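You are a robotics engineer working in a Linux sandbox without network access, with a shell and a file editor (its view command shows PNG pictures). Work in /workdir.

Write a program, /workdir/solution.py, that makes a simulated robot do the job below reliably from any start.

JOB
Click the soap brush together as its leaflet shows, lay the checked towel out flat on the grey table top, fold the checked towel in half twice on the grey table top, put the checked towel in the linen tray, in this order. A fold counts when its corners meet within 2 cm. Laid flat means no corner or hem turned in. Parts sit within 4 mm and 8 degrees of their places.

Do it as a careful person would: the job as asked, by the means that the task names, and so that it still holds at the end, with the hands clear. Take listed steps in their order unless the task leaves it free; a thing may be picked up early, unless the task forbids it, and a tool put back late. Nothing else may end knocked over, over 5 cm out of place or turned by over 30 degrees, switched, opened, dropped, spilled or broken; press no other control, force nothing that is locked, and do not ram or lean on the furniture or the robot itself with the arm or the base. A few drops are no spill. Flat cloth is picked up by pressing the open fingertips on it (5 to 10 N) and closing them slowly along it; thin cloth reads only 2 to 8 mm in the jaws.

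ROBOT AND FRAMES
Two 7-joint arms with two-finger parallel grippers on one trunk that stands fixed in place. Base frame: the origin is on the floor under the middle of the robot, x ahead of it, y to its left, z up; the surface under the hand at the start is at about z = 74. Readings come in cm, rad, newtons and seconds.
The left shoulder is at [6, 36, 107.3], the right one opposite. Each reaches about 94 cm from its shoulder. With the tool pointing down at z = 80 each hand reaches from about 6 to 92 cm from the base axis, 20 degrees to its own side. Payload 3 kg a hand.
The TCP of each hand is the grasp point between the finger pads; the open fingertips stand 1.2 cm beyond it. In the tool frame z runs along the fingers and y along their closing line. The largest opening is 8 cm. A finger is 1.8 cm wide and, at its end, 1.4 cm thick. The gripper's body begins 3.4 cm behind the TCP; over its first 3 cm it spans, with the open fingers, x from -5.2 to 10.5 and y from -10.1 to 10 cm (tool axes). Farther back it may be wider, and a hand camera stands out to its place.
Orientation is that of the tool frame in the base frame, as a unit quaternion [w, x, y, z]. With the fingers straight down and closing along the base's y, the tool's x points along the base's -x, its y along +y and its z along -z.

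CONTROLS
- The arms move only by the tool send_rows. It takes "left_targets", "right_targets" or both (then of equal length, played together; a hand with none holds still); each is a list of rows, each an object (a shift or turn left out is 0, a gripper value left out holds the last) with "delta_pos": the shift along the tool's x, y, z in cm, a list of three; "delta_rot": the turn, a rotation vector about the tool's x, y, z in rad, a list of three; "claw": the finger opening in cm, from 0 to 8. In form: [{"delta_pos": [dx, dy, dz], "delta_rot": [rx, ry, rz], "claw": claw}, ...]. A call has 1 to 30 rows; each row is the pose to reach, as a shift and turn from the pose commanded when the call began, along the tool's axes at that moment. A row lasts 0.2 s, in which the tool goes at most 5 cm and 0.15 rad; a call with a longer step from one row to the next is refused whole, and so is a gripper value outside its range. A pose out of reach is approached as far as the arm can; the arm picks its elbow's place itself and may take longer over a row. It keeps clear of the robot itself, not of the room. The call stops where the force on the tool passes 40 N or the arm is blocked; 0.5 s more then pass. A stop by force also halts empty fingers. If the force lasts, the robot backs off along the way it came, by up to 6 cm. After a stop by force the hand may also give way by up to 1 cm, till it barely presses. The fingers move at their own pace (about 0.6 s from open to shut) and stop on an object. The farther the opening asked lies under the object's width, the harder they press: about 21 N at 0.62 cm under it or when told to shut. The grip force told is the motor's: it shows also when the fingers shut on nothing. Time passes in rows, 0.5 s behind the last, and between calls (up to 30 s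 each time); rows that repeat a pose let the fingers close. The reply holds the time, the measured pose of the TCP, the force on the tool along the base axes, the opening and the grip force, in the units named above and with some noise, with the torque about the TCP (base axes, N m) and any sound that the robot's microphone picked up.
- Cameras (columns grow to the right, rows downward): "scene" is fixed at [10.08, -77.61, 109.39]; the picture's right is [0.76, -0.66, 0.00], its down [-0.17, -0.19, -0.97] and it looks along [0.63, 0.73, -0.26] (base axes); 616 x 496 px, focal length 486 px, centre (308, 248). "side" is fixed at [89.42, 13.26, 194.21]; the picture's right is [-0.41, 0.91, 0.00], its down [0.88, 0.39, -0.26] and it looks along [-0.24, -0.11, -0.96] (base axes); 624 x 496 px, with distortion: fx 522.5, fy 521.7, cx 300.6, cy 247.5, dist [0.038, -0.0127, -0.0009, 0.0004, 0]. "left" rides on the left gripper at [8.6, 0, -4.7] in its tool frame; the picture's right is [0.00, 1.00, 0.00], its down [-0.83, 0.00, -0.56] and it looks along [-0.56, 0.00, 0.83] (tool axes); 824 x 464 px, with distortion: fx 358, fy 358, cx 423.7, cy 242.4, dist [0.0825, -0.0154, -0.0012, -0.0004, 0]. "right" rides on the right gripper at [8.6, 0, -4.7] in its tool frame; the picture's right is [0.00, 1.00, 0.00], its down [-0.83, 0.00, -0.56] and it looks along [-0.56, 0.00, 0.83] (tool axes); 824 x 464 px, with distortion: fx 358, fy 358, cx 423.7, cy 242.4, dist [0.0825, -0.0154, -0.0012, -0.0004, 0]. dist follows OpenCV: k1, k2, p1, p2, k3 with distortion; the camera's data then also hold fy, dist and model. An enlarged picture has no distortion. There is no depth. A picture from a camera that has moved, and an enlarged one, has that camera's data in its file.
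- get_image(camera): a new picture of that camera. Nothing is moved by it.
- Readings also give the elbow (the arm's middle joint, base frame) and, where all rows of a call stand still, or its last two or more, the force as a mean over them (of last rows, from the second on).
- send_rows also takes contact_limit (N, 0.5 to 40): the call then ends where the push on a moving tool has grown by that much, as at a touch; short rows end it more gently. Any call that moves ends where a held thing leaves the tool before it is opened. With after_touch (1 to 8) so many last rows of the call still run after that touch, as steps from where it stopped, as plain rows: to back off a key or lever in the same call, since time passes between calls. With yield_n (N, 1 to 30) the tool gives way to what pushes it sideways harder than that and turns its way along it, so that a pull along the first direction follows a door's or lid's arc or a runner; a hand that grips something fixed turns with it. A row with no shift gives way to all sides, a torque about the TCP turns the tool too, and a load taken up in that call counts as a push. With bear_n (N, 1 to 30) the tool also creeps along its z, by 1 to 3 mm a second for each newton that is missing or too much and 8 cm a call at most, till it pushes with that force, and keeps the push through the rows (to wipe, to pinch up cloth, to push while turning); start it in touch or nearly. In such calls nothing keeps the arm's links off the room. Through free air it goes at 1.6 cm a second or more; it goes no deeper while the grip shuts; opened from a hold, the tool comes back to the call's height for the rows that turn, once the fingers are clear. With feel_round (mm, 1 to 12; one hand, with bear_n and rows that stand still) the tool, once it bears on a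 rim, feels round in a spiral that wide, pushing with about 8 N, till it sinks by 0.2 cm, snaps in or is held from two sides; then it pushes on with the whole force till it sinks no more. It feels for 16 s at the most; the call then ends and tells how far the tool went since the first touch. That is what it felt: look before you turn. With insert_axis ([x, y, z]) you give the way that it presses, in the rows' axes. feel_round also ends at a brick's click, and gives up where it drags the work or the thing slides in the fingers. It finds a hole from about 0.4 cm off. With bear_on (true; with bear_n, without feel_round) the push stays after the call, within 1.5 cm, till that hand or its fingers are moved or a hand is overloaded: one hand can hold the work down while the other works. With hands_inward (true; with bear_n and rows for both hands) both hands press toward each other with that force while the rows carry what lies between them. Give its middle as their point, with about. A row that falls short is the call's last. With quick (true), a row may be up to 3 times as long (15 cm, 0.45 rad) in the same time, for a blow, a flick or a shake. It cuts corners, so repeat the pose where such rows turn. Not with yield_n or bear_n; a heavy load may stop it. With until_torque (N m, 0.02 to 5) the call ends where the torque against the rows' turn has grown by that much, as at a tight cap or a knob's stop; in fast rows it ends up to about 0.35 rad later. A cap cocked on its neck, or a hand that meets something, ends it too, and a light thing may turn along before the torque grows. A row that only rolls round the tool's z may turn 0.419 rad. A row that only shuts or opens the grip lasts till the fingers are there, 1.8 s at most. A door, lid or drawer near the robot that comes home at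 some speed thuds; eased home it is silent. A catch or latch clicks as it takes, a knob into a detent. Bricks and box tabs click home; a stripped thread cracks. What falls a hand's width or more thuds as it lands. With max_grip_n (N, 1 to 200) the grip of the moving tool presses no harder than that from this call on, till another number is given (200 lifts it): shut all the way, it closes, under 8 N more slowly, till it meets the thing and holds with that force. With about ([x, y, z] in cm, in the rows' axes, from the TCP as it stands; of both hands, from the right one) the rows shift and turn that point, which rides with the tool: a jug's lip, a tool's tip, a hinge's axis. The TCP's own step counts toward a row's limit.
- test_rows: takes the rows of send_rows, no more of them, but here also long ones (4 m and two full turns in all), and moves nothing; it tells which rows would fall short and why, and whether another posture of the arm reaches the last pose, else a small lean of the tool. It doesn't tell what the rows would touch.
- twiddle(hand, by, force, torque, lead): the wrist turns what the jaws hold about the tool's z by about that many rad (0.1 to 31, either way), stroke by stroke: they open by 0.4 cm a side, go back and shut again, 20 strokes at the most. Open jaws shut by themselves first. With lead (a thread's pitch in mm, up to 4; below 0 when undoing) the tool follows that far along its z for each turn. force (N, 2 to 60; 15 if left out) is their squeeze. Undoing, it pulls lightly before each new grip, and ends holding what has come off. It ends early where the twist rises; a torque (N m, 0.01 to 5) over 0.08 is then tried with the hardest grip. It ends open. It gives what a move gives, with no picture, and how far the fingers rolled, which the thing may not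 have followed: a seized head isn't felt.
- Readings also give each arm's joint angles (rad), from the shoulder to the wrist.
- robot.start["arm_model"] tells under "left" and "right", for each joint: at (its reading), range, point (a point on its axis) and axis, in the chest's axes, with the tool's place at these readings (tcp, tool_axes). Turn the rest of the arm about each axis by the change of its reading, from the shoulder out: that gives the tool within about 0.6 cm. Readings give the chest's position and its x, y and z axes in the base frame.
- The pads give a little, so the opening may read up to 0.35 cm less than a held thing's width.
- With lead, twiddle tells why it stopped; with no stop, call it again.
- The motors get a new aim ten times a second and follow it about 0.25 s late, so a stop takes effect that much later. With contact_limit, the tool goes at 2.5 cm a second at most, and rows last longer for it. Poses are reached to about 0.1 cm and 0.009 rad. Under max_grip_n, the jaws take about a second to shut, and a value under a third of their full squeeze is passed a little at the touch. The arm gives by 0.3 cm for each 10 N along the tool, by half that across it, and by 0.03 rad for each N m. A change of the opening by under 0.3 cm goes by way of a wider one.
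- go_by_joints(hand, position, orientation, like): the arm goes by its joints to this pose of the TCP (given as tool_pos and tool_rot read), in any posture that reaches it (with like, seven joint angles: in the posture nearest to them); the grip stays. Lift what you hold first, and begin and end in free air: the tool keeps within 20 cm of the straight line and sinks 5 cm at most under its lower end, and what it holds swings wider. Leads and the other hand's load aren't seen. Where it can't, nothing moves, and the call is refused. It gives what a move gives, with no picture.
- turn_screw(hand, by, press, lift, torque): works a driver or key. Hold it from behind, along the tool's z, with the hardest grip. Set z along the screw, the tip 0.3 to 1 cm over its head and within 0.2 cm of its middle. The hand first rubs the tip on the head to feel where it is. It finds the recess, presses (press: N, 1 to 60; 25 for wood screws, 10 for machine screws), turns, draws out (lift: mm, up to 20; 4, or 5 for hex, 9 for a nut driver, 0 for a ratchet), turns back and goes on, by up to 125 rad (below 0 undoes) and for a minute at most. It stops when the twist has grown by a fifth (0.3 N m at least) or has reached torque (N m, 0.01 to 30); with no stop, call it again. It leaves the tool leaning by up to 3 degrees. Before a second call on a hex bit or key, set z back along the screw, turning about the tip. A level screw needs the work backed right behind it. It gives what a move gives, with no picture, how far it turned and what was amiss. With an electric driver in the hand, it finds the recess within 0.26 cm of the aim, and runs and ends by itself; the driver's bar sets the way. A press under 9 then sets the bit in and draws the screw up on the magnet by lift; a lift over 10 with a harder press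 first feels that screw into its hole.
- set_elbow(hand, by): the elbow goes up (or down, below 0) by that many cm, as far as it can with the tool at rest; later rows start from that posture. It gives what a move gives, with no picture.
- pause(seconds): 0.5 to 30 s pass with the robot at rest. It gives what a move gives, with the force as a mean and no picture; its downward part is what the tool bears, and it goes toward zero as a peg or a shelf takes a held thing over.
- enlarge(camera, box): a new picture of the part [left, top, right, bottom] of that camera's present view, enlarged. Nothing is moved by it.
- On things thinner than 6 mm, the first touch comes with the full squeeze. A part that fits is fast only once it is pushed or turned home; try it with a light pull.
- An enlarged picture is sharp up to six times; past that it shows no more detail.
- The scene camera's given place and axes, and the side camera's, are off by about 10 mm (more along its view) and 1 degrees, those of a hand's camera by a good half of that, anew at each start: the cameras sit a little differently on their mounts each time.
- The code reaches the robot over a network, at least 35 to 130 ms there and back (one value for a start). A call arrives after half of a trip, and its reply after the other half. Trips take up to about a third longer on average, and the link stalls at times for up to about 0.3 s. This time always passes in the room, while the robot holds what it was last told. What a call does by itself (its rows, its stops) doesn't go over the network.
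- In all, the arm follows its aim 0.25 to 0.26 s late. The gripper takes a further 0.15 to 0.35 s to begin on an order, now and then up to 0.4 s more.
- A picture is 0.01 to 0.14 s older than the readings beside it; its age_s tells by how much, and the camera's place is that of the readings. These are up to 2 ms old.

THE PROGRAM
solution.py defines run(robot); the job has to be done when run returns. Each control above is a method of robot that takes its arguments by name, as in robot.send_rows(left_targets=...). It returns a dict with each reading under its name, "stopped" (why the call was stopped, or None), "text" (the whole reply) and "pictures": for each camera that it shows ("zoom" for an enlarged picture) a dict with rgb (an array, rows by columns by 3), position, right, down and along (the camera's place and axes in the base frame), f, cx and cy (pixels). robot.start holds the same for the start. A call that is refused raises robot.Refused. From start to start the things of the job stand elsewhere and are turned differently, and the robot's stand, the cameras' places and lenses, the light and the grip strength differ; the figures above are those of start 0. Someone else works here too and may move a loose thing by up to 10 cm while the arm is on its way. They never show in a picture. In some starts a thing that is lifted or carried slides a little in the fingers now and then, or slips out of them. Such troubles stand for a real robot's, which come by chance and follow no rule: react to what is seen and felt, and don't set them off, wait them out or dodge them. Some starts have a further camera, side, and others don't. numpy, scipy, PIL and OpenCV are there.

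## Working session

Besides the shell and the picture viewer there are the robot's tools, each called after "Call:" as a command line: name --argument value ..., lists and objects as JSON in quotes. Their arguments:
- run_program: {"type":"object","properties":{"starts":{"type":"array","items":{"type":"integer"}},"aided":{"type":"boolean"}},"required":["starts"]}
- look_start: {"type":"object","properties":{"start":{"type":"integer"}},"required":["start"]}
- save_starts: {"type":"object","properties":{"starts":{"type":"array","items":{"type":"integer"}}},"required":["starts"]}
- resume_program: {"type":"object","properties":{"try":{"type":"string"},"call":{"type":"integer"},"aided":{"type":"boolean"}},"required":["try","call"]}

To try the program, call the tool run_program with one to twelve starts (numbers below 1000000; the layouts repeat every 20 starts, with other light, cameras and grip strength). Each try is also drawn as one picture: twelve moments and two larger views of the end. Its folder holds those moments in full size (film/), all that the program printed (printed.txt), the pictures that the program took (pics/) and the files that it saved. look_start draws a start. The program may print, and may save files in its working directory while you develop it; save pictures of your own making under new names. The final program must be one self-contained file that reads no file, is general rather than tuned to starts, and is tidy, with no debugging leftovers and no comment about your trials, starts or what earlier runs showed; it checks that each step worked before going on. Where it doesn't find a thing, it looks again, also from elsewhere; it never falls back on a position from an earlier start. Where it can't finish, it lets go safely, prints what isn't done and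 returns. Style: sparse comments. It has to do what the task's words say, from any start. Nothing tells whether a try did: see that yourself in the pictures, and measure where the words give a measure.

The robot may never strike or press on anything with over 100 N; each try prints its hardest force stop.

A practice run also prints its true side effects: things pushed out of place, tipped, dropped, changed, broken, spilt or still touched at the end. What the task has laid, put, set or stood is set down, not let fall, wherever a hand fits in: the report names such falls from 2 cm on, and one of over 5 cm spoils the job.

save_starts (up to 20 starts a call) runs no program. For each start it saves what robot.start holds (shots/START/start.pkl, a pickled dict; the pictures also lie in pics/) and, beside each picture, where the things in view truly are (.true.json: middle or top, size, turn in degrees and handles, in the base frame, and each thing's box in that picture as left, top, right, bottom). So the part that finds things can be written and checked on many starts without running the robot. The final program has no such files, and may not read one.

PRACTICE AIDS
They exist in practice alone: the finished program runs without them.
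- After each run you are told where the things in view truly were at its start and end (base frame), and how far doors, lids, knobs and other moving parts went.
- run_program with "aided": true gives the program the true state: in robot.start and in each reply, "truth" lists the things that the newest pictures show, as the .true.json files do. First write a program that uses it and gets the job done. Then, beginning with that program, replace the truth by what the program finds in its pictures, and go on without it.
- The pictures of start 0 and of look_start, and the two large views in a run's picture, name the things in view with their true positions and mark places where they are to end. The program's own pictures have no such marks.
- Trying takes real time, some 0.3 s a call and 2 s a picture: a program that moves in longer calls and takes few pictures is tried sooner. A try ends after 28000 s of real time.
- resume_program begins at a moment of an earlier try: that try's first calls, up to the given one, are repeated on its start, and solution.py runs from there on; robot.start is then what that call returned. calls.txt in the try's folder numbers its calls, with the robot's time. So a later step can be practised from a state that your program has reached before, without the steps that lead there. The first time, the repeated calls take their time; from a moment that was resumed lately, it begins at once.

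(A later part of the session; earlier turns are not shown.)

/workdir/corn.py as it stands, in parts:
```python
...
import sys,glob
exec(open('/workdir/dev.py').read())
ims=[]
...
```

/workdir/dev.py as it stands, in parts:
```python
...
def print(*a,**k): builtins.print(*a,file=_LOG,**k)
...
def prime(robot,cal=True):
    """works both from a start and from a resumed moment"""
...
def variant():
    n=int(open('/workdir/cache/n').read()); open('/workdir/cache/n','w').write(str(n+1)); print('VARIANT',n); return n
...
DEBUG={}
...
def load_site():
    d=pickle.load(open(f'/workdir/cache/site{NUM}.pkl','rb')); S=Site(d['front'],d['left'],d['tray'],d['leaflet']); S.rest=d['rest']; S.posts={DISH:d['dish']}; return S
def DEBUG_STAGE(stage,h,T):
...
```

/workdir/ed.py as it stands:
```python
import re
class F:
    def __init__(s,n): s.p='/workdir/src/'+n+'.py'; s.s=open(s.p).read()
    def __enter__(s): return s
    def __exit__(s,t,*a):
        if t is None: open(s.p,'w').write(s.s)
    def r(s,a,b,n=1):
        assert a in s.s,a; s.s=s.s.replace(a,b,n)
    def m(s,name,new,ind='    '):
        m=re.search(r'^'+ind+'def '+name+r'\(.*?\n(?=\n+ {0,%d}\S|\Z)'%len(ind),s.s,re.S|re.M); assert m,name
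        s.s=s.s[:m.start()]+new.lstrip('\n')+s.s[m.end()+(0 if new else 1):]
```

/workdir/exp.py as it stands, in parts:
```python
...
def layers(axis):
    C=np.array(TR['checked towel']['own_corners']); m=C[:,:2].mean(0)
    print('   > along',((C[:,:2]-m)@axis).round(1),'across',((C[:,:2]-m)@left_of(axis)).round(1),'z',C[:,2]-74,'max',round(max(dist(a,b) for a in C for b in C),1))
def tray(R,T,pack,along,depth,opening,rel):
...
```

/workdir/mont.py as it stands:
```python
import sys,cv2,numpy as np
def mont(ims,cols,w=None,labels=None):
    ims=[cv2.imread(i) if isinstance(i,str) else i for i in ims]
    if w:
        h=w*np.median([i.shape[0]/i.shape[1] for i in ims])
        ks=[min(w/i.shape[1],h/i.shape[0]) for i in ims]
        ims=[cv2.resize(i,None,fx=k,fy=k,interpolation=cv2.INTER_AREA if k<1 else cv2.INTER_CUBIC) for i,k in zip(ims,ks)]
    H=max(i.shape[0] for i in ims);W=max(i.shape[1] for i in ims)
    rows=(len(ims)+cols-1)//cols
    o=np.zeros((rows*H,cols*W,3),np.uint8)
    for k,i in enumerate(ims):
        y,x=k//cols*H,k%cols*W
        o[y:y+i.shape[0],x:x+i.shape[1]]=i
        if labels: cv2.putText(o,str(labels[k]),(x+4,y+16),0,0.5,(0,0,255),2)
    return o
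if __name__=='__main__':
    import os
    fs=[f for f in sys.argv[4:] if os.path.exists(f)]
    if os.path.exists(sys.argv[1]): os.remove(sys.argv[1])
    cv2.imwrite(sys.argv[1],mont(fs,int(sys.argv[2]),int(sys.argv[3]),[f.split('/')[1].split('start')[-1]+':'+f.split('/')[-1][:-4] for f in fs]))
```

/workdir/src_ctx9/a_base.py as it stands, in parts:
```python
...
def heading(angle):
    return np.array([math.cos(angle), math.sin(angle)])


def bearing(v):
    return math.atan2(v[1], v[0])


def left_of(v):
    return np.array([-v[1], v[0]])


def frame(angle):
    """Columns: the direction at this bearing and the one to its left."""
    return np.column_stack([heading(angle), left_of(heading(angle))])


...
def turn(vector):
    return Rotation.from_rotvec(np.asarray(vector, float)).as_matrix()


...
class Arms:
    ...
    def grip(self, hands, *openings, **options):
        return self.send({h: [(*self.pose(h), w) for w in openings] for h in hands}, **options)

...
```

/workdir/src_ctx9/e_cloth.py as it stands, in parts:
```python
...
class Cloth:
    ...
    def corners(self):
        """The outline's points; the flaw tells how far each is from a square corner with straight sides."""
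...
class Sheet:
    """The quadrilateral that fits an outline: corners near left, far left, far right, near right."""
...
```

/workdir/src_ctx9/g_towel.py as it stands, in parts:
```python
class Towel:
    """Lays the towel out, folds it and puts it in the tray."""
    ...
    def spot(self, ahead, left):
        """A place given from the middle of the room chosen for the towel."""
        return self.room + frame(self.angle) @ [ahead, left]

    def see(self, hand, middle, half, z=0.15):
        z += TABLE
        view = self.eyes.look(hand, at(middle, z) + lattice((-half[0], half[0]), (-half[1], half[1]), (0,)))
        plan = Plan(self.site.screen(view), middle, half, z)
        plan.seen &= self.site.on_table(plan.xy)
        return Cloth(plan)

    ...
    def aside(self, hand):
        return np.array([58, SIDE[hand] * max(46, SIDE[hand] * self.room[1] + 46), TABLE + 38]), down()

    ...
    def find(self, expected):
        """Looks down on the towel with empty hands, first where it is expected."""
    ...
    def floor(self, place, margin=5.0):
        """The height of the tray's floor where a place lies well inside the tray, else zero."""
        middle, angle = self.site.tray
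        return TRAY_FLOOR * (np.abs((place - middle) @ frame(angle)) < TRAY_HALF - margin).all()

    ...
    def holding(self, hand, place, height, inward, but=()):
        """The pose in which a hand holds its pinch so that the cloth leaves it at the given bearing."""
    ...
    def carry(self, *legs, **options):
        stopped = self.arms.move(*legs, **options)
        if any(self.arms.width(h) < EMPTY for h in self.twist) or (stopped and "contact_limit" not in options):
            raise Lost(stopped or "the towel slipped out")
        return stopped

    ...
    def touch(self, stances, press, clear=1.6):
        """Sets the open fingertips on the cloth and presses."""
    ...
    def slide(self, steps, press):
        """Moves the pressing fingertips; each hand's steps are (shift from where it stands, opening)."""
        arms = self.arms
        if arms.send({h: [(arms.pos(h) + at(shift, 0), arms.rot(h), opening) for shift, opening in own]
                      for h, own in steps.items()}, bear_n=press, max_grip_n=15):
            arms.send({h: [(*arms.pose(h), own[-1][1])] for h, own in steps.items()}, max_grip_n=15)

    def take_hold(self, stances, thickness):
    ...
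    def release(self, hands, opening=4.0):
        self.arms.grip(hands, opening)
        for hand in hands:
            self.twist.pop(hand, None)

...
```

View /workdir/v/a.jpg

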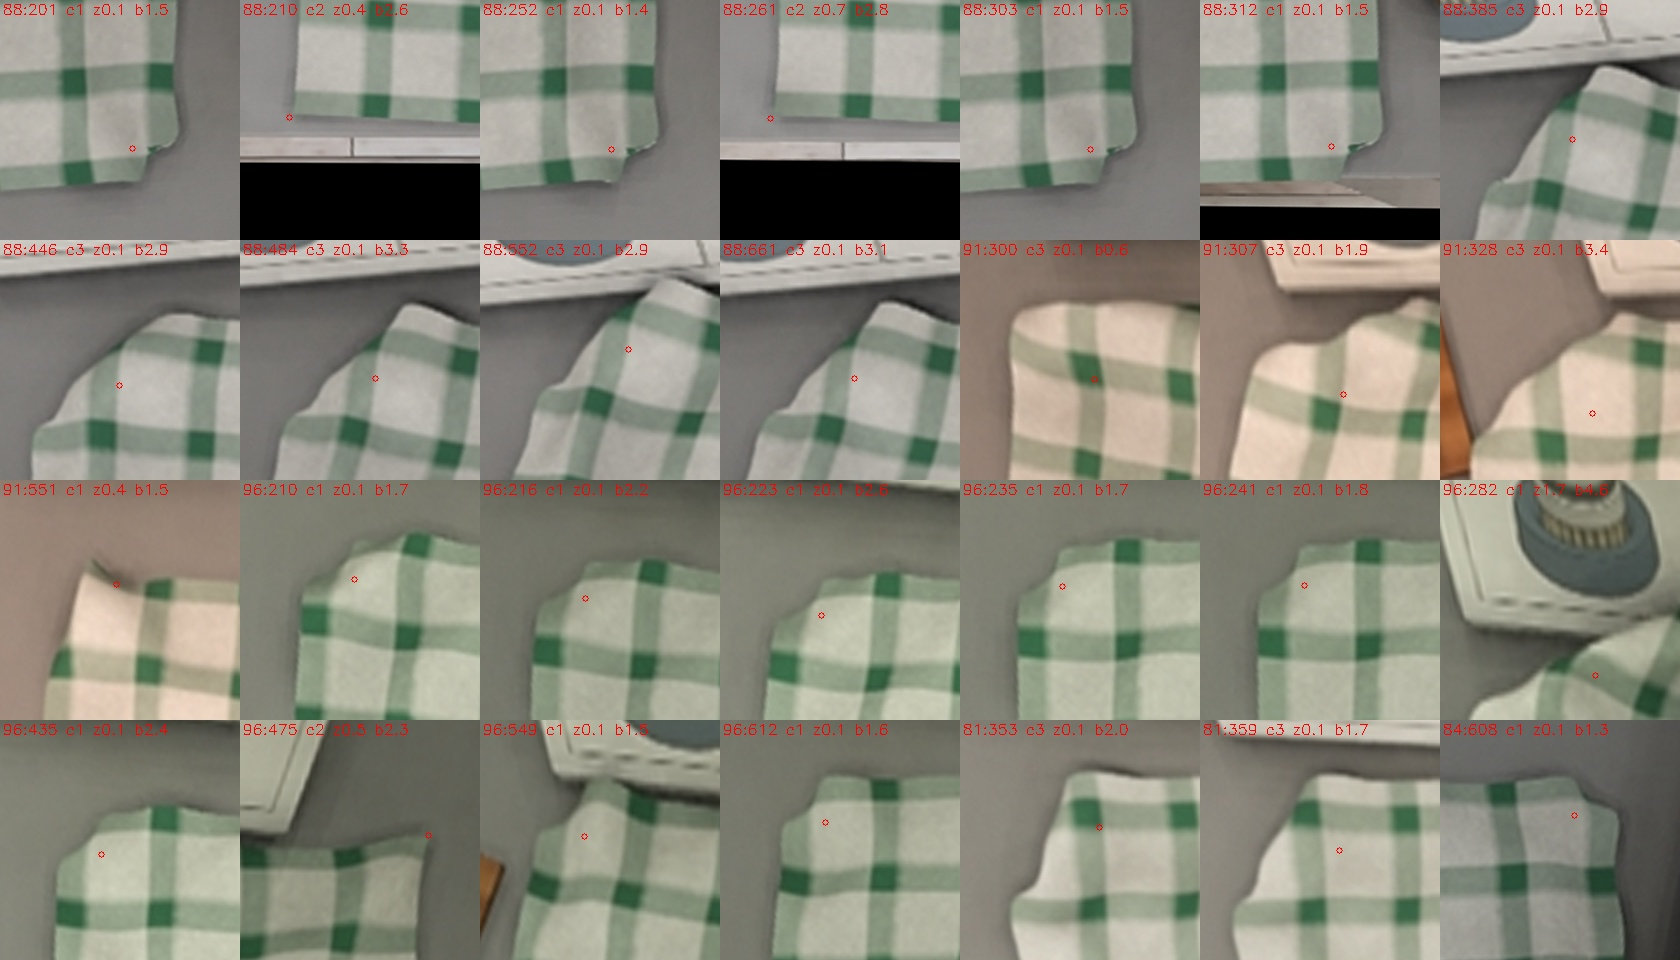

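```bash
cd /workdir && cat > e2.py <<'EOF'
from ed import F
with F('g_towel') as f:
    f.m('fold_across','''
    def scoop(self, hand, edge, back, take, opening, press, roll, later):
        """Sweeps all layers at an edge up against one fingertip, which rests on the cloth."""
        inward = bearing(back)
        stance = self.stance(hand, edge + (take - opening / 2) * back, inward, True, opening, later - inward)
        stances = {hand: stance and (stance[0], turn(at(-roll * left_of(back), 0)) @ stance[1], *stance[2:])}
        self.touch(stances, press, 3)
        self.slide({hand: [((opening - w) / 2 * back, w) for w in (*np.arange(opening - 0.5, 0.9, -0.5), 1.0)]}, press)
        self.arms.grip([hand], 0, max_grip_n=16)
        self.take_hold(stances, ALL_PLIES)

    def fold_across(self, strip):
        """Takes up the left end of the doubled towel and lays it over onto the right one."""
        hand, inward = "left", bearing(-strip.left)
        self.arms.go("right", self.aside("right"))
        self.scoop(hand, strip.corners[:2].mean(0), -strip.left, 4.5, 6.5, 6, 0.035, inward)
        legs = []
        for short, height, roll in ((42, 5, 0), (35, 12, 0), (26, 16, 0.05), (14, 12, 0.1), (6.7, 5, 0.1), (4.4, 2, 0.1)):
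            position, rotation = self.holding(hand, strip.corners[2:].mean(0) + short * strip.left, height, inward)
            legs.append({hand: (position, turn(at(-roll * strip.ahead, 0)) @ rotation)})
        self.carry(*legs, speed=13)
        self.release([hand], 6.0)
''')
    f.m('put_in_tray','''
    def put_in_tray(self, pack):
        """Takes the folded towel by its crease, lets it hang before the table and draws it in over the tray's rim."""
        hand, (middle, angle) = "right", self.site.tray
        crease, inward = pack.corners[:2].mean(0), bearing(-pack.left)
        self.scoop(hand, crease, -pack.left, *DEBUG.get("scoop", (5.2, 5.5, 8, 0.0)), angle + math.pi + 0.4)
        self.carry(*({hand: self.holding(hand, crease - run * pack.left, height, inward)}
                     for run, height in ((7.5, 6), (16, 18), (20, 27))), speed=15)
        brink = (self.site.front - middle[0]) / math.cos(angle)
        legs = [{hand: self.holding(hand, middle + run * heading(angle), height, angle + math.pi, ("tray",))}
                for run, height in ((brink - 9, 26), (brink - 9, 7), (-15, 7), (-5, 6), (5, 4.5), (9.7, 2.6))]
        self.carry(legs[0], speed=15, hold=4)
        self.carry(*legs[1:], speed=12)
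        self.release([hand], 5.0)
''')
    f.m('draw','')
with F('e_cloth') as f:
    f.r('EMPTY, ANY_PLIES, FOUR_PLIES = 0.07, (0.11, 1.7), (0.375, 0.47)','EMPTY, ANY_PLIES, ALL_PLIES = 0.07, (0.11, 1.7), (0.31, 1.3)')
EOF
python3 e2.py && grep -n "def scoop" -A48 src/g_towel.py | head -70; cat > solution.py <<'EOF'
exec(open('/workdir/dev.py').read()); exec(open('/workdir/exp.py').read())
@guarded
def run(robot):
    SHOW.clear(); R,A,E=prime(robot); T=Towel(A,E,load_site()); v=variant(); print('CYCLE',v)
    DEBUG['scoop']=[(5.2,5.5,8,0.0),(4.5,6.5,6,0.06),(4.0,5.5,6,0.08)][v]
    h=Sheet(T.see('right',T.room,(23,32),0.2).outline); DEBUG_STAGE(1,h,T)
    T.fold_across(h); h=Sheet(T.find(T.room).outline); DEBUG_STAGE(2,h,T); layers(h.left)
    T.put_in_tray(h); h=Sheet(T.find(T.site.tray[0]).outline); DEBUG_STAGE(2,h,T); layers(h.left); print('   > in',[T.floor(c,0.3) for c in h.corners],((h.corners-T.site.tray[0])@frame(T.site.tray[1])).round(1).tolist())
EOF
echo 0 > cache/n; grep -n "^def layers" -A4 exp.py; grep -n "^def look" -A5 exp.py; cat tw.sh cyc.sh
```

```text
385:    def scoop(self, hand, edge, back, take, opening, press, roll, later):
386-        """Sweeps all layers at an edge up against one fingertip, which rests on the cloth."""
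387-        inward = bearing(back)
388-        stance = self.stance(hand, edge + (take - opening / 2) * back, inward, True, opening, later - inward)
389-        stances = {hand: stance and (stance[0], turn(at(-roll * left_of(back), 0)) @ stance[1], *stance[2:])}
390-        self.touch(stances, press, 3)
391-        self.slide({hand: [((opening - w) / 2 * back, w) for w in (*np.arange(opening - 0.5, 0.9, -0.5), 1.0)]}, press)
392-        self.arms.grip([hand], 0, max_grip_n=16)
393-        self.take_hold(stances, ALL_PLIES)
394-
395-    def fold_across(self, strip):
396-        """Takes up the left end of the doubled towel and lays it over onto the right one."""
397-        hand, inward = "left", bearing(-strip.left)
398-        self.arms.go("right", self.aside("right"))
399-        self.scoop(hand, strip.corners[:2].mean(0), -strip.left, 4.5, 6.5, 6, 0.035, inward)
400-        legs = []
401-        for short, height, roll in ((42, 5, 0), (35, 12, 0), (26, 16, 0.05), (14, 12, 0.1), (6.7, 5, 0.1), (4.4, 2, 0.1)):
402-            position, rotation = self.holding(hand, strip.corners[2:].mean(0) + short * strip.left, height, inward)
403-            legs.append({hand: (position, turn(at(-roll * strip.ahead, 0)) @ rotation)})
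404-        self.carry(*legs, speed=13)
405-        self.release([hand], 6.0)
406-
407-    def put_in_tray(self, pack):
408-        """Takes the folded towel by its crease, lets it hang before the table and draws it in over the tray's rim."""
409-        hand, (middle, angle) = "right", self.site.tray
410-        crease, inward = pack.corners[:2].mean(0), bearing(-pack.left)
411-        self.scoop(hand, crease, -pack.left, *DEBUG.get("scoop", (5.2, 5.5, 8, 0.0)), angle + math.pi + 0.4)
412-        self.carry(*({hand: self.holding(hand, crease - run * pack.left, height, inward)}
413-                     for run, height in ((7.5, 6), (16, 18), (20, 27))), speed=15)
414-        brink = (self.site.front - middle[0]) / math.cos(angle)
415-        legs = [{hand: self.holding(hand, middle + run * heading(angle), height, angle + math.pi, ("tray",))}
416-                for run, height in ((brink - 9, 26), (brink - 9, 7), (-15, 7), (-5, 6), (5, 4.5), (9.7, 2.6))]
417-        self.carry(legs[0], speed=15, hold=4)
418-        self.carry(*legs[1:], speed=12)
419-        self.release([hand], 5.0)
420-
421-    def sight_tray(self):
422-        middle = self.site.tray[0]
423-        self.stand_over(middle)
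424-        self.site.tray = find_tray([self.site.screen(self.eyes.look("right"))], middle, (34, 34)) or self.site.tray
425-
426-    def stow(self):
427-        """Looks at the towel after every step, and does next what its shape calls for."""
428-        stage, expected = -1, self.spot(0, -8)
429-        for _ in range(ROUNDS):
430-            cloth, before = self.find(expected), stage
431-            sheet = Sheet(cloth.outline)
432-            stage = next((k for k, shape in enumerate(SHAPES[:stage + 2]) if self.misses < 3 and sheet.fits(*shape)), -1)
433-            stage = DEBUG_STAGE(stage, sheet, self)
44:def layers(axis):
45-    C=np.array(TR['checked towel']['own_corners']); m=C[:,:2].mean(0)
46-    print('   > along',((C[:,:2]-m)@axis).round(1),'across',((C[:,:2]-m)@left_of(axis)).round(1),'z',C[:,2]-74,'max',round(max(dist(a,b) for a in C for b in C),1))
47-def tray(R,T,pack,along,depth,opening,rel):
48-    A=T.arms; hand,inward='right',bearing(pack.left); layers(pack.left)
4:def look(T,tag):
5-    T.stand_over(T.room); c=T.see('right',T.room,(23,32),0.2); h=Sheet(c.outline); DEBUG_STAGE(tag,h,T); return c,h
6-def stance(T,hand,way,v):
7-    a,b,c,d=tsheet(); left=unit(a+b-c-d); ahead=-left_of(left)
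8-    p={('left',1):b,('right',1):c,('left',-1):a,('right',-1):d}[hand,way]
9-    u,w=-SIDE[hand]*left,-way*ahead
#!/bin/bash
cd /workdir; for d in runs/$1_start${2:-*}; do echo "== $d $(tail -12 $d/log.txt | grep -oE '\[[0-9]+\|[0-9.]+\]' | tail -1)"; sed -n '/RES room/,$p' $d/log.txt | grep -E "^STAGE|^RES|   > |Error|Failed:|reach|passed its|other arm|unwind" | sed -E 's/^([0-9]+) \[[^]]*\] ([a-z_<]*).*(out of reach|passed its limit|other arm).*/\1 \2 \3/; s/^([0-9]+) .*(unwind).*/\1 \2/; s/np.float64//g; s/(\.[0-9])[0-9]{3,}/\1/g; s/pinched //; s/corner \[/c[/; s/^   > //; s/\. / /g; s/\.\]/]/g; s/passed its limit/40N/' | tr -s ' ' | tr '\n' ';' | sed 's/STAGE/\n S/g'; echo; done
#!/bin/bash
cd /workdir; d=$(ls -d runs/$1_*); grep -E "^CYCLE|^STAGE|LOST|   > |rror|reach|passed its|force on the tool" $d/log.txt | sed -E 's/^([0-9]+) \[[^]]*\] ([a-z_<]*).*(out of reach|force on the tool).*/\1 \2 \3/; s/np.float64//g; s/pinched True/p/; s/^   > //; s/.left.: //; s/.right.: //; s/d02.*//' | tr -s ' ' | tr '\n' ';' | sed 's/CYCLE/\nC/g'; echo
```

Call:
resume_program --try "084_start79" --call 212 --aided true

```text
start 79: the program ran to its end; ended at 434 s after 33 calls; force stops 0; side effects: none; picture: runs/109_start79/film.png
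truly, at the start (base frame, cm): brush dish middle [82.0, 11.7, 75.0], turned 114.0 degrees; bristle head middle [58.4, 31.6, 76.1], turned -90.0 degrees; brush seal middle [83.3, 28.8, 74.9], turned -125.0 degrees; soap chamber middle [70.7, 13.5, 76.2], turned 113.0 degrees; push top middle [62.0, 24.0, 74.9], turned 41.0 degrees; checked towel middle [72.6, -1.7, 75.9], its own corners [[69.1, 10.2, 74.1], [76.8, 2.4, 74.1], [79.7, -0.7, 74.1], [63.6, -15.9, 74.1]], 24% lying open; grey table top top [82.7, -4.8, 74.0], turned -90.0 degrees; linen tray top [73.9, -39.5, 74.6], turned -94.0 degrees; ring rest middle [83.3, 28.8, 74.3], turned -125.0 degrees; linen tray middle [73.9, -39.5, 75.4], turned -94.0 degrees
truly, at the end (base frame, cm): brush dish middle [70.4, 38.1, 75.0], turned 109.0 degrees; bristle head middle [70.3, 38.2, 76.9], turned -91.0 degrees; brush seal middle [70.3, 38.2, 77.9], turned -124.0 degrees; soap chamber middle [70.3, 38.2, 80.4], turned 170.0 degrees; push top middle [70.3, 38.2, 82.9], turned 41.0 degrees; checked towel middle [75.1, -38.9, 75.1], its own corners [[67.7, -28.8, 74.7], [65.8, -30.4, 75.6], [63.4, -30.1, 75.0], [61.8, -31.7, 74.7]], 27% lying open; grey table top top [82.7, -4.8, 74.0], turned -90.0 degrees; linen tray top [73.9, -39.5, 74.6], turned -94.0 degrees; linen tray middle [73.9, -39.5, 75.4], turned -94.0 degrees
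```

```bash
cd /workdir && ./cyc.sh 109; cut -c1-150 runs/109_start79/log.txt | tail -42; cat mm.sh pl.sh; ls runs/109_start79/d runs/109_start79/film
```

```text
C 0;STAGE 1 @004 mid[-5. -0.] L[47.6 47.3] W[16.8 16.9] r0.8 b0.5 a0.513 open 0.51 PAIRS [-0.2 -0.3] [-0.3 -0.1];pinched l 0.53;STAGE 2 @020 mid[ -6. -12.] L[23.7 23.5] W[16.8 16.7] r0.3 b0.3 a0.256 open 0.25 SPREAD 1.3 [ 0.4 0.1 -0.3 -0.1];along [ 0.4 0.1 -0.3 -0.1] across [-0.4 -0. 0.4 0.1] z [1.2 1.2 0.4 0.1] max 1.3;pinched r 0.4;STAGE 2 @033 mid[ 4. -38.] L[24.2 25.6] W[17.6 16.7] r1.1 b1.6 a0.271 open 0.27 SPREAD 6.6 [-2.9 -1.1 1.3 2.8];along [-2.9 -1.1 1.3 2.8] across [-1.7 0.1 -0.1 1.7] z [0.7 1.6 1. 0.7] max 6.6;in [(0.6), (0.6), (0.6), (0.6)] [[-11.2, -8.1], [-12.0, 9.4], [13.6, 8.9], [13.0, -7.7]];
1 [1|368.5] prime l:[58.0,46.0,112.0] w3.98 g0 F[1,0,0] r:[62.6,-1.4,114.4] w7.96 g0 F[1,-1,0]
VARIANT 0
CYCLE 0
     sheet mid [65.6  -1.34] L[47.6 47.3] W[16.84 16.89] rag 0.8 blunt [0.5 0.1 0.1 0.2] area 801
STAGE 1 @004 mid[-5. -0.] L[47.6 47.3] W[16.8 16.9] r0.8 b0.5 a0.513 open 0.51 PAIRS [-0.2 -0.3] [-0.3 -0.1]
5 [5|372.5] fold_across r:[58.1,-47.1,111.8] w7.96 g0 F[0,0,0]
6 [7|375.4] touch<scoop l:[65.7,21.4,78.1] w6.45 g0 F[-1,0,1]
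7 [8|376.9] touch<scoop l:[65.7,21.2,75.6] w6.45 g0 F[0,0,0]
8 [10|378.1] touch<scoop l:[65.7,21.2,75.4] w6.45 g0 F[-3,0,6]
9 [18|381.5] slide<scoop l:[65.8,18.4,75.4] w0.96 g0 F[1,0,1] stopped in row 12 (left hand): the held thing left the tool; the commanded pose is now t
10 [21|383.0] slide<scoop l:[65.8,18.4,75.4] w0.96 g1 F[0,-1,2]
11 [25|384.7] scoop<fold_across l:[65.8,18.5,75.4] w0.53 g14 F[1,0,3]
12 [28|385.9] take_hold<scoop l:[65.8,18.5,76.1] w0.53 g14 F[0,0,0]
   > pinched l 0.53
13 [39|390.6] fold_across l:[65.3,-20.6,77.2] w0.5 g13 F[0,0,1]
14 [42|391.9] release<fold_across l:[65.3,-20.6,77.2] w5.97 g0 F[0,-1,-1]
15 [44|397.3] stand_over<find l:[58.1,46.1,111.8] w5.97 g0 F[0,0,-1] r:[64.3,-1.4,114.0] w7.96 g0 F[1,0,0]
16 [45|398.8] stand_over<find r:[64.2,-1.4,113.9] w7.96 g0 F[0,0,0]
     sheet mid [ 65.3  -13.21] L[23.81 23.68] W[16.85 16.7 ] rag 0.3 blunt [0.2 0.2 0.1 0.3] area 403
18 [47|400.4] stand_over<find l:[58.0,46.1,112.0] w5.97 g0 F[0,1,1] r:[64.7,-13.2,114.4] w7.96 g0 F[-1,0,0]
19 [47|401.1] stand_over<find r:[64.8,-13.1,114.4] w7.96 g0 F[1,1,0]
     sheet mid [ 65.31 -13.07] L[23.69 23.53] W[16.81 16.66] rag 0.3 blunt [0.1 0.2 0.  0.3] area 401
STAGE 2 @020 mid[ -6. -12.] L[23.7 23.5] W[16.8 16.7] r0.3 b0.3 a0.256 open 0.25 SPREAD 1.3 [ 0.4  0.1 -0.3 -0.1]
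   > along [ 0.4  0.1 -0.3 -0.1] across [-0.4 -0.   0.4  0.1] z [1.2 1.2 0.4 0.1] max 1.3
21 [51|407.1] touch<scoop r:[65.2,-3.6,78.3] w5.52 g0 F[0,0,0]
22 [52|408.6] touch<scoop r:[65.3,-3.7,75.7] w5.52 g0 F[0,1,0]
23 [54|409.8] touch<scoop r:[65.4,-3.8,75.5] w5.52 g0 F[-1,0,7]
24 [61|412.4] slide<scoop r:[65.4,-5.9,75.6] w1.18 g10 F[0,2,8]
25 [64|413.7] scoop<put_in_tray r:[65.4,-5.9,75.6] w1.02 g14 F[-2,1,12]
26 [68|415.6] take_hold<scoop r:[65.4,-6.1,76.0] w0.4 g14 F[0,0,0]
   > pinched r 0.4
27 [74|418.3] put_in_tray r:[65.2,-21.1,102.1] w0.41 g14 F[-1,0,-1]
28 [83|422.1] put_in_tray r:[43.1,-37.4,101.3] w0.41 g14 F[0,0,-1]
29 [100|428.2] put_in_tray r:[83.3,-40.4,77.7] w0.41 g14 F[0,0,0]
30 [103|429.8] release<put_in_tray r:[83.3,-40.4,77.6] w4.96 g0 F[-1,0,0]
31 [105|433.1] stand_over<find l:[58.0,46.1,112.0] w5.97 g0 F[0,0,-1] r:[71.1,-39.6,114.4] w4.96 g0 F[1,0,0]
32 [105|434.3] stand_over<find r:[71.1,-39.6,114.4] w7.96 g0 F[0,1,0]
     sheet mid [ 74.62 -38.93] L[24.17 25.64] W[17.6  16.69] rag 1.1 blunt [0.6 1.6 0.9 0.4] area 424
STAGE 2 @033 mid[  4. -38.] L[24.2 25.6] W[17.6 16.7] r1.1 b1.6 a0.271 open 0.27 SPREAD 6.6 [-2.9 -1.1  1.3  2.8]
   > along [-2.9 -1.1  1.3  2.8] across [-1.7  0.1 -0.1  1.7] z [0.7 1.6 1.  0.7] max 6.6
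   > in [np.float64(0.6), np.float64(0.6), np.float64(0.6), np.float64(0.6)] [[-11.2, -8.1], [-12.0, 9.4], [13.6, 8.9], [13.0, -7.7]]
#!/bin/bash
# mm.sh cols w RUN...
cd /workdir; c=$1; w=$2; shift 2; fs=""; for r in "$@"; do ./cyc.sh $r; for f in $(ls runs/${r}_*/d/*.png | grep -vE "prime|_rep_|_ends_|_midfold_sc|_endscoop_sc|_plough_sc" | awk '{a[NR]=$0} END{for(i=1+'${SKIP:-0}';i<=NR;i++) print a[i]}'); do p=${f%.png}_plan.jpg; [ -f $p ] && fs="$fs $p" || fs="$fs $f"; done; done; python3 mont.py v/a.jpg $c $w $fs; date
#!/bin/bash
# pl.sh RUN cols width start:call,call ...
cd /workdir; r=$1; c=$2; w=$3; shift 3; fs=""; for a in "$@"; do for k in $(echo ${a#*:} | tr ',' ' '); do fs="$fs $(ls runs/${r}_start${a%:*}/d/$(printf %03d $((10#$k)))_*plan.jpg)"; done; done; python3 mont.py v/a.jpg $c $w $fs
runs/109_start79/d:
002_prime_left.json
002_prime_left.png
003_prime_right.json
003_prime_right.png
004_see_right.json
004_see_right.png
004_see_right_plan.jpg
004_see_right_plan.npz
017_find_right.json
017_find_right.png
017_find_right_plan.jpg
017_find_right_plan.npz
020_find_right.json
020_find_right.png
020_find_right_plan.jpg
020_find_right_plan.npz
033_find_right.json
033_find_right.png
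033_find_right_plan.jpg
033_find_right_plan.npz

runs/109_start79/film:
00_367s.png
01_367s.png
02_391s.png
03_391s.png
04_391s.png
05_412s.png
06_412s.png
07_434s.png
08_434s.png
09_434s.png
10_434s.png
11_434s.png
```

View /workdir/runs/109_start79/film.png

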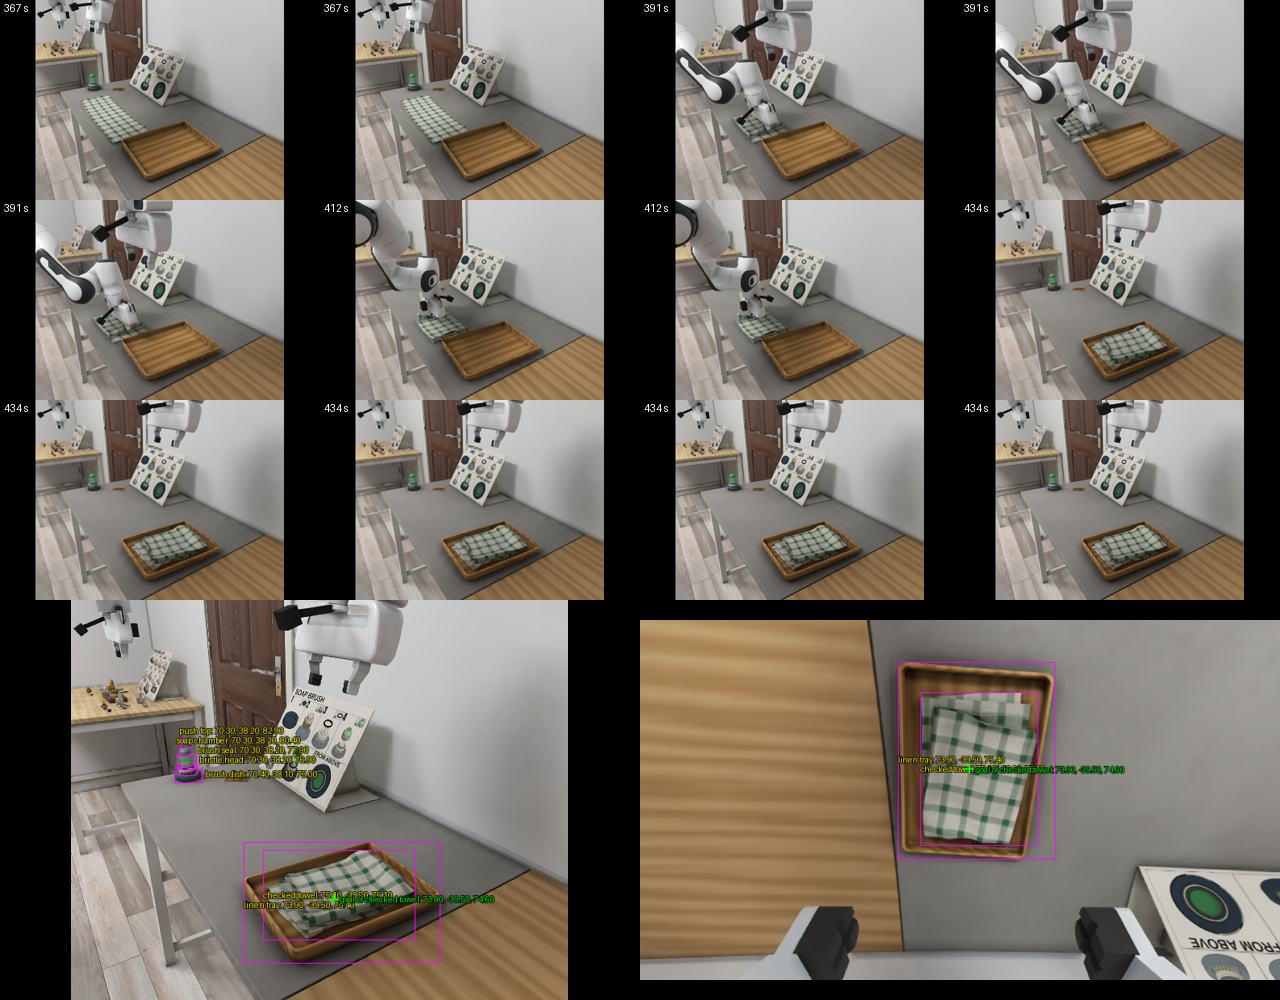

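Call:
resume_program --try "084_start79" --call 212 --aided true

```text
start 79: the program ran to its end; ended at 431 s after 32 calls; force stops 0; side effects: none; picture: runs/110_start79/film.png
truly, at the start (base frame, cm): brush dish middle [82.0, 11.7, 75.0], turned 114.0 degrees; bristle head middle [58.4, 31.6, 76.1], turned -90.0 degrees; brush seal middle [83.3, 28.8, 74.9], turned -125.0 degrees; soap chamber middle [70.7, 13.5, 76.2], turned 113.0 degrees; push top middle [62.0, 24.0, 74.9], turned 41.0 degrees; checked towel middle [72.6, -1.7, 75.9], its own corners [[69.1, 10.2, 74.1], [76.8, 2.4, 74.1], [79.7, -0.7, 74.1], [63.6, -15.9, 74.1]], 24% lying open; grey table top top [82.7, -4.8, 74.0], turned -90.0 degrees; linen tray top [73.9, -39.5, 74.6], turned -94.0 degrees; ring rest middle [83.3, 28.8, 74.3], turned -125.0 degrees; linen tray middle [73.9, -39.5, 75.4], turned -94.0 degrees
truly, at the end (base frame, cm): brush dish middle [70.4, 38.1, 75.0], turned 109.0 degrees; bristle head middle [70.3, 38.2, 76.9], turned -91.0 degrees; brush seal middle [70.3, 38.2, 77.9], turned -124.0 degrees; soap chamber middle [70.3, 38.2, 80.4], turned 170.0 degrees; push top middle [70.3, 38.2, 82.9], turned 41.0 degrees; checked towel middle [75.3, -38.7, 75.1], its own corners [[67.8, -28.9, 74.7], [64.9, -31.2, 75.7], [63.8, -29.6, 74.9], [62.6, -30.7, 74.7]], 27% lying open; grey table top top [82.7, -4.8, 74.0], turned -90.0 degrees; linen tray top [73.9, -39.5, 74.6], turned -94.0 degrees; linen tray middle [73.9, -39.5, 75.4], turned -94.0 degrees
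```

Call:
resume_program --try "084_start79" --call 212 --aided true

```text
start 79: the program ran to its end; ended at 415 s after 27 calls; force stops 0; side effects: check towel is still touched; picture: runs/111_start79/film.png
truly, at the start (base frame, cm): brush dish middle [82.0, 11.7, 75.0], turned 114.0 degrees; bristle head middle [58.4, 31.6, 76.1], turned -90.0 degrees; brush seal middle [83.3, 28.8, 74.9], turned -125.0 degrees; soap chamber middle [70.7, 13.5, 76.2], turned 113.0 degrees; push top middle [62.0, 24.0, 74.9], turned 41.0 degrees; checked towel middle [72.6, -1.7, 75.9], its own corners [[69.1, 10.2, 74.1], [76.8, 2.4, 74.1], [79.7, -0.7, 74.1], [63.6, -15.9, 74.1]], 24% lying open; grey table top top [82.7, -4.8, 74.0], turned -90.0 degrees; linen tray top [73.9, -39.5, 74.6], turned -94.0 degrees; ring rest middle [83.3, 28.8, 74.3], turned -125.0 degrees; linen tray middle [73.9, -39.5, 75.4], turned -94.0 degrees
truly, at the end (base frame, cm): brush dish middle [70.4, 38.1, 75.0], turned 109.0 degrees; bristle head middle [70.3, 38.2, 76.9], turned -91.0 degrees; brush seal middle [70.3, 38.2, 77.9], turned -124.0 degrees; soap chamber middle [70.3, 38.2, 80.4], turned 170.0 degrees; push top middle [70.3, 38.2, 82.9], turned 41.0 degrees; checked towel middle [64.9, -13.8, 74.4], its own corners [[58.1, -24.7, 74.9], [57.7, -25.1, 75.0], [57.3, -25.5, 74.5], [57.7, -25.3, 74.1]], 26% lying open; grey table top top [82.7, -4.8, 74.0], turned -90.0 degrees; linen tray top [73.9, -39.5, 74.6], turned -94.0 degrees; linen tray middle [73.9, -39.5, 75.4], turned -94.0 degrees; ring rest middle [83.3, 28.8, 74.3], turned -125.0 degrees; soap brush leaflet middle [102.6, 12.9, 87.3], turned -92.0 degrees
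```

```bash
cd /workdir && for r in 110 111; do ./cyc.sh $r; grep -E "scoop" runs/${r}_start79/log.txt | cut -c1-110 | tail -6; done; grep -n "^def " exp.py | cut -c1-90 | tr '\n' ' '
```

```text
C 1;STAGE 1 @004 mid[-5. -0.] L[47.6 47.3] W[16.8 16.9] r0.8 b0.5 a0.512 open 0.51 PAIRS [-0.2 -0.3] [-0.3 -0.1];pinched l 0.51;STAGE 2 @019 mid[ -6. -12.] L[23.7 23.5] W[16.8 16.7] r0.3 b0.2 a0.256 open 0.25 SPREAD 1.3 [ 0.4 0.1 -0.3 -0.1];along [ 0.4 0.1 -0.3 -0.1] across [-0.5 0. 0.4 0.1] z [1.1 1.1 0.4 0.1] max 1.3;pinched r 0.4;STAGE 2 @032 mid[ 4. -38.] L[24.4 25. ] W[17.1 16.7] r1.0 b0.9 a0.268 open 0.27 SPREAD 5.5 [-2.9 -0.2 1. 2.1];along [-2.9 -0.2 1. 2.1] across [-1.5 1.1 -0.4 0.8] z [0.7 1.7 0.9 0.7] max 5.5;in [(0.6), (0.6), (0.6), (0.6)] [[-10.9, -7.6], [-11.3, 9.5], [13.8, 8.8], [13.5, -7.9]];
20 [68|404.3] touch<scoop r:[65.1,-2.4,78.2] w6.55 g0 F[0,0,0]
21 [70|405.8] touch<scoop r:[65.2,-2.6,75.7] w6.55 g0 F[-1,0,0]
22 [74|407.0] touch<scoop r:[65.2,-2.6,75.5] w6.52 g0 F[-1,0,6]
23 [86|410.0] slide<scoop r:[65.3,-5.2,75.6] w1.19 g8 F[0,1,8]
24 [89|411.0] scoop<put_in_tray r:[65.3,-5.3,75.6] w1.09 g13 F[1,1,7]
25 [94|412.6] take_hold<scoop r:[65.3,-5.5,76.3] w0.4 g18 F[0,0,5]

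C 2;STAGE 1 @004 mid[-5. -0.] L[47.6 47.3] W[16.9 16.9] r0.8 b0.5 a0.512 open 0.51 PAIRS [-0.2 -0.3] [-0.3 -0.1];pinched l 0.5;STAGE 2 @020 mid[ -6. -12.] L[23.6 23.5] W[16.8 16.7] r0.3 b0.2 a0.256 open 0.25 SPREAD 1.2 [ 0.4 0. -0.3 -0.1];along [ 0.4 0. -0.3 -0.1] across [-0.4 -0. 0.4 0.1] z [1. 1. 0.5 0.1] max 1.2;pinched r 1.3; T.put_in_tray(h); h=Sheet(T.find(T.site.tray[0]).outline); DEBUG_STAGE(2,h,T); layers(h.left); print(' > in',[T.floor(c,0.3) for c in h.corners],((h.corners-T.site.tray[0])@frame(T.site.tray[1])).round(1).tolist());
23 [56|409.0] touch<scoop r:[65.3,-2.6,75.5] w5.48 g0 F[0,-1,5]
24 [61|411.5] slide<scoop r:[65.4,-4.8,75.5] w1.28 g14 F[0,1,6]
25 [63|412.3] scoop<put_in_tray r:[65.4,-4.8,75.5] w1.28 g14 F[0,0,5]
26 [65|413.4] take_hold<scoop r:[65.3,-5.0,76.0] w1.3 g13 F[0,-1,0]
    self.scoop(hand, crease, -pack.left, *DEBUG.get("scoop", (5.2, 5.5, 8, 0.0)), angle + math.pi + 0.4)
  File "/workdir/src/g_towel.py", line 393, in scoop
1:def tsheet(): 4:def look(T,tag): 6:def stance(T,hand,way,v): 13:def both(T,ahead,span,height,sl): 15:def cycle(R,T,way,vs,rel,pic=False): 30:def tq(A,h): return (A.rot(h).T@np.array(A.last[h+'_wrist_torque']))[0] 31:def trypinch(R,T,ways,v,press,mode): 44:def layers(axis): 47:def tray(R,T,pack,along,depth,opening,rel): 62:def closeup(T,hand,p,d=24,yaw=0,pitch=-0.2): 64:def smooth(R,T,h,v): 77:def blunt(c,h): 81:def rub(R,T,c,h,depth,run): 89:def relay(R,T,c,hem,way,path): 98:def rub(R,T,c,h,depth,run,back,op=6,press=4,where=None): 105:def fold2(R,T,strip,op,bias): 113:def scoop(R,T,pack,edge,op,share,way,path,press=8): 128:def cornerof(h,k): 131:def dig(R,T,h,k,depth,path): 139:def iron(R,T,h,k,z): 144:def rep(R,tag): 146:def iron1(R,T,h,k,z): 152:def hang(R,T,c,hem,ahead=0): 159:def shake(T,offs): 162:def flip(R,T,c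,slant,end=14.2): 170:def skim(T,paths,z,op=0.5): 177:def comb(T,hand,strokes,hold,z,op=0.5,press=None,quarter=False): 190:def ends(R): 192:def restretch(R,T): 198:def nip(R,T,off,ops,press,lift=7): 208:def midfold(R,T,strip,op,press,x=-0.5): 216:def endscoop(R,T,strip,op,out,roll,press): 225:def zfold(R,T,strip,end): 233:def rolled(T,hand,place,z,yaw,direction,roll): 236:def midgrab(R,T,strip,op,press,x=-0.5,y=0,grip=40): 246:def land(R,T,name,pic=False): 252:def relift(T,name): 255:def section(R,T,off,op,press,step,x=1.1): 263:def frontcam(T,p): 265:def frontpic(T,p,z0=-0.5,z1=5,half=5): 267:def staged(R,T,strip,op,press,w1,dz,grip=15,x=-0.5,pics=True,step=0.7): 280:def finish(R,T): 282:def gather(R,T,strip,strokes,dz,xg=-0.5,pics=True,grip=15): 298:def hangdraw(R,T,path=None,pic=True): 303:def rescoop(T,pack): 308:def tilted(T,hand,place,z,yaw,back,roll,op=0): 315:def plough(R,T,h,op,roll,press,pics=True): 328:def over(R,T,h,roll,short,z=1.5): 333:def plough(R,T,h,op,take,roll,press,x=0): 342:def over(R,T,h,roll,path,rel,after,x=0): 
```

```bash
cd /workdir && cat > e2.py <<'EOF'
from ed import F
with F('g_towel') as f:
    f.r('''        crease, inward = pack.corners[:2].mean(0), bearing(-pack.left)
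        self.scoop(hand, crease, -pack.left, *DEBUG.get("scoop", (5.2, 5.5, 8, 0.0)), angle + math.pi + 0.4)
        self.carry(*({hand: self.holding(hand, crease - run * pack.left, height, inward)}''','''        end, inward = pack.corners[2:].mean(0) + DEBUG.get("x", 0) * pack.ahead, bearing(pack.left)
        self.scoop(hand, end, pack.left, *DEBUG.get("scoop", (4.5, 5.5, 6, 0.06)), angle + math.pi + 0.4)
        self.carry(*({hand: self.holding(hand, end + run * pack.left, height, inward)}''')
with F('e_cloth') as f:
    f.r('(0.31, 1.3)','(0.31, 1.7)')
EOF
python3 e2.py; cat > solution.py <<'EOF'
exec(open('/workdir/dev.py').read()); exec(open('/workdir/exp.py').read())
@guarded
def run(robot):
    SHOW.clear(); R,A,E=prime(robot); T=Towel(A,E,load_site()); v=variant(); print('CYCLE',v)
    DEBUG['scoop']=[(4.5,5.5,6,0.06),(3.2,4.5,6,0.08),(4.0,5.5,6,0.08)][v]
    h=Sheet(T.see('right',T.spot(-6,-12),(23,32),0.2).outline); DEBUG_STAGE(2,h,T)
    T.put_in_tray(h); h=Sheet(T.find(T.site.tray[0]).outline); DEBUG_STAGE(2,h,T); layers(h.left); print('   > in',((h.corners-T.site.tray[0])@frame(T.site.tray[1])).round(1).tolist())
EOF
echo 0 > cache/n; sed -n '228,236p' runs/109_start79/calls.txt | cut -c1-100; wc -l runs/109_start79/calls.txt
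```

```text
228 398.8 s send_rows
229 398.8 s enlarge
230 400.4 s send_rows
231 401.1 s send_rows
232 401.1 s enlarge
233 407.1 s send_rows
234 408.6 s send_rows
235 409.8 s send_rows
236 412.4 s send_rows
245 runs/109_start79/calls.txt
```

Call:
resume_program --try "109_start79" --call 232 --aided true

```text
start 79: the program ran to its end; ended at 432 s after 17 calls; force stops 0; side effects: none; picture: runs/112_start79/film.png
truly, at the start (base frame, cm): brush dish middle [82.0, 11.7, 75.0], turned 114.0 degrees; bristle head middle [58.4, 31.6, 76.1], turned -90.0 degrees; brush seal middle [83.3, 28.8, 74.9], turned -125.0 degrees; soap chamber middle [70.7, 13.5, 76.2], turned 113.0 degrees; push top middle [62.0, 24.0, 74.9], turned 41.0 degrees; checked towel middle [72.6, -1.7, 75.9], its own corners [[69.1, 10.2, 74.1], [76.8, 2.4, 74.1], [79.7, -0.7, 74.1], [63.6, -15.9, 74.1]], 24% lying open; grey table top top [82.7, -4.8, 74.0], turned -90.0 degrees; linen tray top [73.9, -39.5, 74.6], turned -94.0 degrees; ring rest middle [83.3, 28.8, 74.3], turned -125.0 degrees; linen tray middle [73.9, -39.5, 75.4], turned -94.0 degrees
truly, at the end (base frame, cm): brush dish middle [70.4, 38.1, 75.0], turned 109.0 degrees; bristle head middle [70.3, 38.2, 76.9], turned -91.0 degrees; brush seal middle [70.3, 38.2, 77.9], turned -124.0 degrees; soap chamber middle [70.3, 38.2, 80.4], turned 170.0 degrees; push top middle [70.3, 38.2, 82.9], turned 41.0 degrees; checked towel middle [72.9, -39.0, 75.3], its own corners [[85.0, -47.9, 74.9], [85.7, -47.6, 75.1], [85.5, -48.0, 74.8], [63.5, -34.5, 75.7]], 27% lying open; grey table top top [82.7, -4.8, 74.0], turned -90.0 degrees; linen tray top [74.1, -39.9, 74.6], turned -93.0 degrees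; linen tray middle [74.1, -39.9, 75.4], turned -93.0 degrees
```

Call:
resume_program --try "109_start79" --call 232 --aided true

```text
start 79: the program ran to its end; ended at 402 s after 4 calls; force stops 0; side effects: none; picture: runs/113_start79/film.png
truly, at the start (base frame, cm): brush dish middle [82.0, 11.7, 75.0], turned 114.0 degrees; bristle head middle [58.4, 31.6, 76.1], turned -90.0 degrees; brush seal middle [83.3, 28.8, 74.9], turned -125.0 degrees; soap chamber middle [70.7, 13.5, 76.2], turned 113.0 degrees; push top middle [62.0, 24.0, 74.9], turned 41.0 degrees; checked towel middle [72.6, -1.7, 75.9], its own corners [[69.1, 10.2, 74.1], [76.8, 2.4, 74.1], [79.7, -0.7, 74.1], [63.6, -15.9, 74.1]], 24% lying open; grey table top top [82.7, -4.8, 74.0], turned -90.0 degrees; linen tray top [73.9, -39.5, 74.6], turned -94.0 degrees; ring rest middle [83.3, 28.8, 74.3], turned -125.0 degrees; linen tray middle [73.9, -39.5, 75.4], turned -94.0 degrees
truly, at the end (base frame, cm): brush dish middle [70.4, 38.1, 75.0], turned 109.0 degrees; bristle head middle [70.3, 38.2, 76.9], turned -91.0 degrees; brush seal middle [70.3, 38.2, 77.9], turned -124.0 degrees; soap chamber middle [70.3, 38.2, 80.4], turned 170.0 degrees; push top middle [70.3, 38.2, 82.9], turned 41.0 degrees; checked towel middle [64.9, -13.3, 74.3], its own corners [[58.0, -24.3, 75.2], [57.6, -24.6, 75.2], [57.2, -25.0, 74.4], [57.5, -24.8, 74.1]], 25% lying open; grey table top top [82.7, -4.8, 74.0], turned -90.0 degrees; linen tray top [73.9, -39.5, 74.6], turned -94.0 degrees
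```

```bash
cd /workdir && SKIP=1 ./mm.sh 2 500 112 113; for r in 112 113; do grep -E "scoop" runs/${r}_start79/log.txt | cut -c1-110 | tail -4; done
```

```text
C 0;STAGE 2 @004 mid[ -6. -12.] L[23.7 23.5] W[16.8 16.7] r0.2 b0.2 a0.256 open 0.25 SPREAD 1.3 [ 0.4 0.1 -0.3 -0.1];pinched r 1.29;STAGE 2 @017 mid[ 3. -37.] L[27.7 25.9] W[16.8 16. ] r1.7 b1.9 a0.274 open 0.27;along [-5.6 -6.2 -6.1 17.9] across [ 2.5 2.1 2.5 -7.1] z [0.9 1.1 0.8 1.7] max 25.8;in [[-15.1, -6.0], [-11.4, 10.4], [14.3, 7.5], [12.5, -8.4]];

C 1;STAGE 2 @004 mid[ -6. -12.] L[23.7 23.6] W[16.8 16.7] r0.3 b0.3 a0.256 open 0.25 SPREAD 1.3 [ 0.4 0.1 -0.3 -0.1]; T.put_in_tray(h); h=Sheet(T.find(T.site.tray[0]).outline); DEBUG_STAGE(2,h,T); layers(h.left); print(' > in',((h.corners-T.site.tray[0])@frame(T.site.tray[1])).round(1).tolist());
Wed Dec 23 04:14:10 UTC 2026
7 [8|408.2] touch<scoop r:[65.5,-23.1,75.5] w5.49 g0 F[0,2,4]
8 [14|410.7] slide<scoop r:[65.6,-21.0,75.5] w1.36 g14 F[-1,-2,6]
9 [15|411.5] scoop<put_in_tray r:[65.6,-21.0,75.5] w1.36 g14 F[-1,-1,8]
10 [18|412.6] take_hold<scoop r:[65.4,-21.0,76.0] w1.29 g11 F[0,0,0]
    self.scoop(hand, end, pack.left, *DEBUG.get("scoop", (4.5, 5.5, 6, 0.06)), angle + math.pi + 0.4)
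  File "/workdir/src/g_towel.py", line 390, in scoop
```

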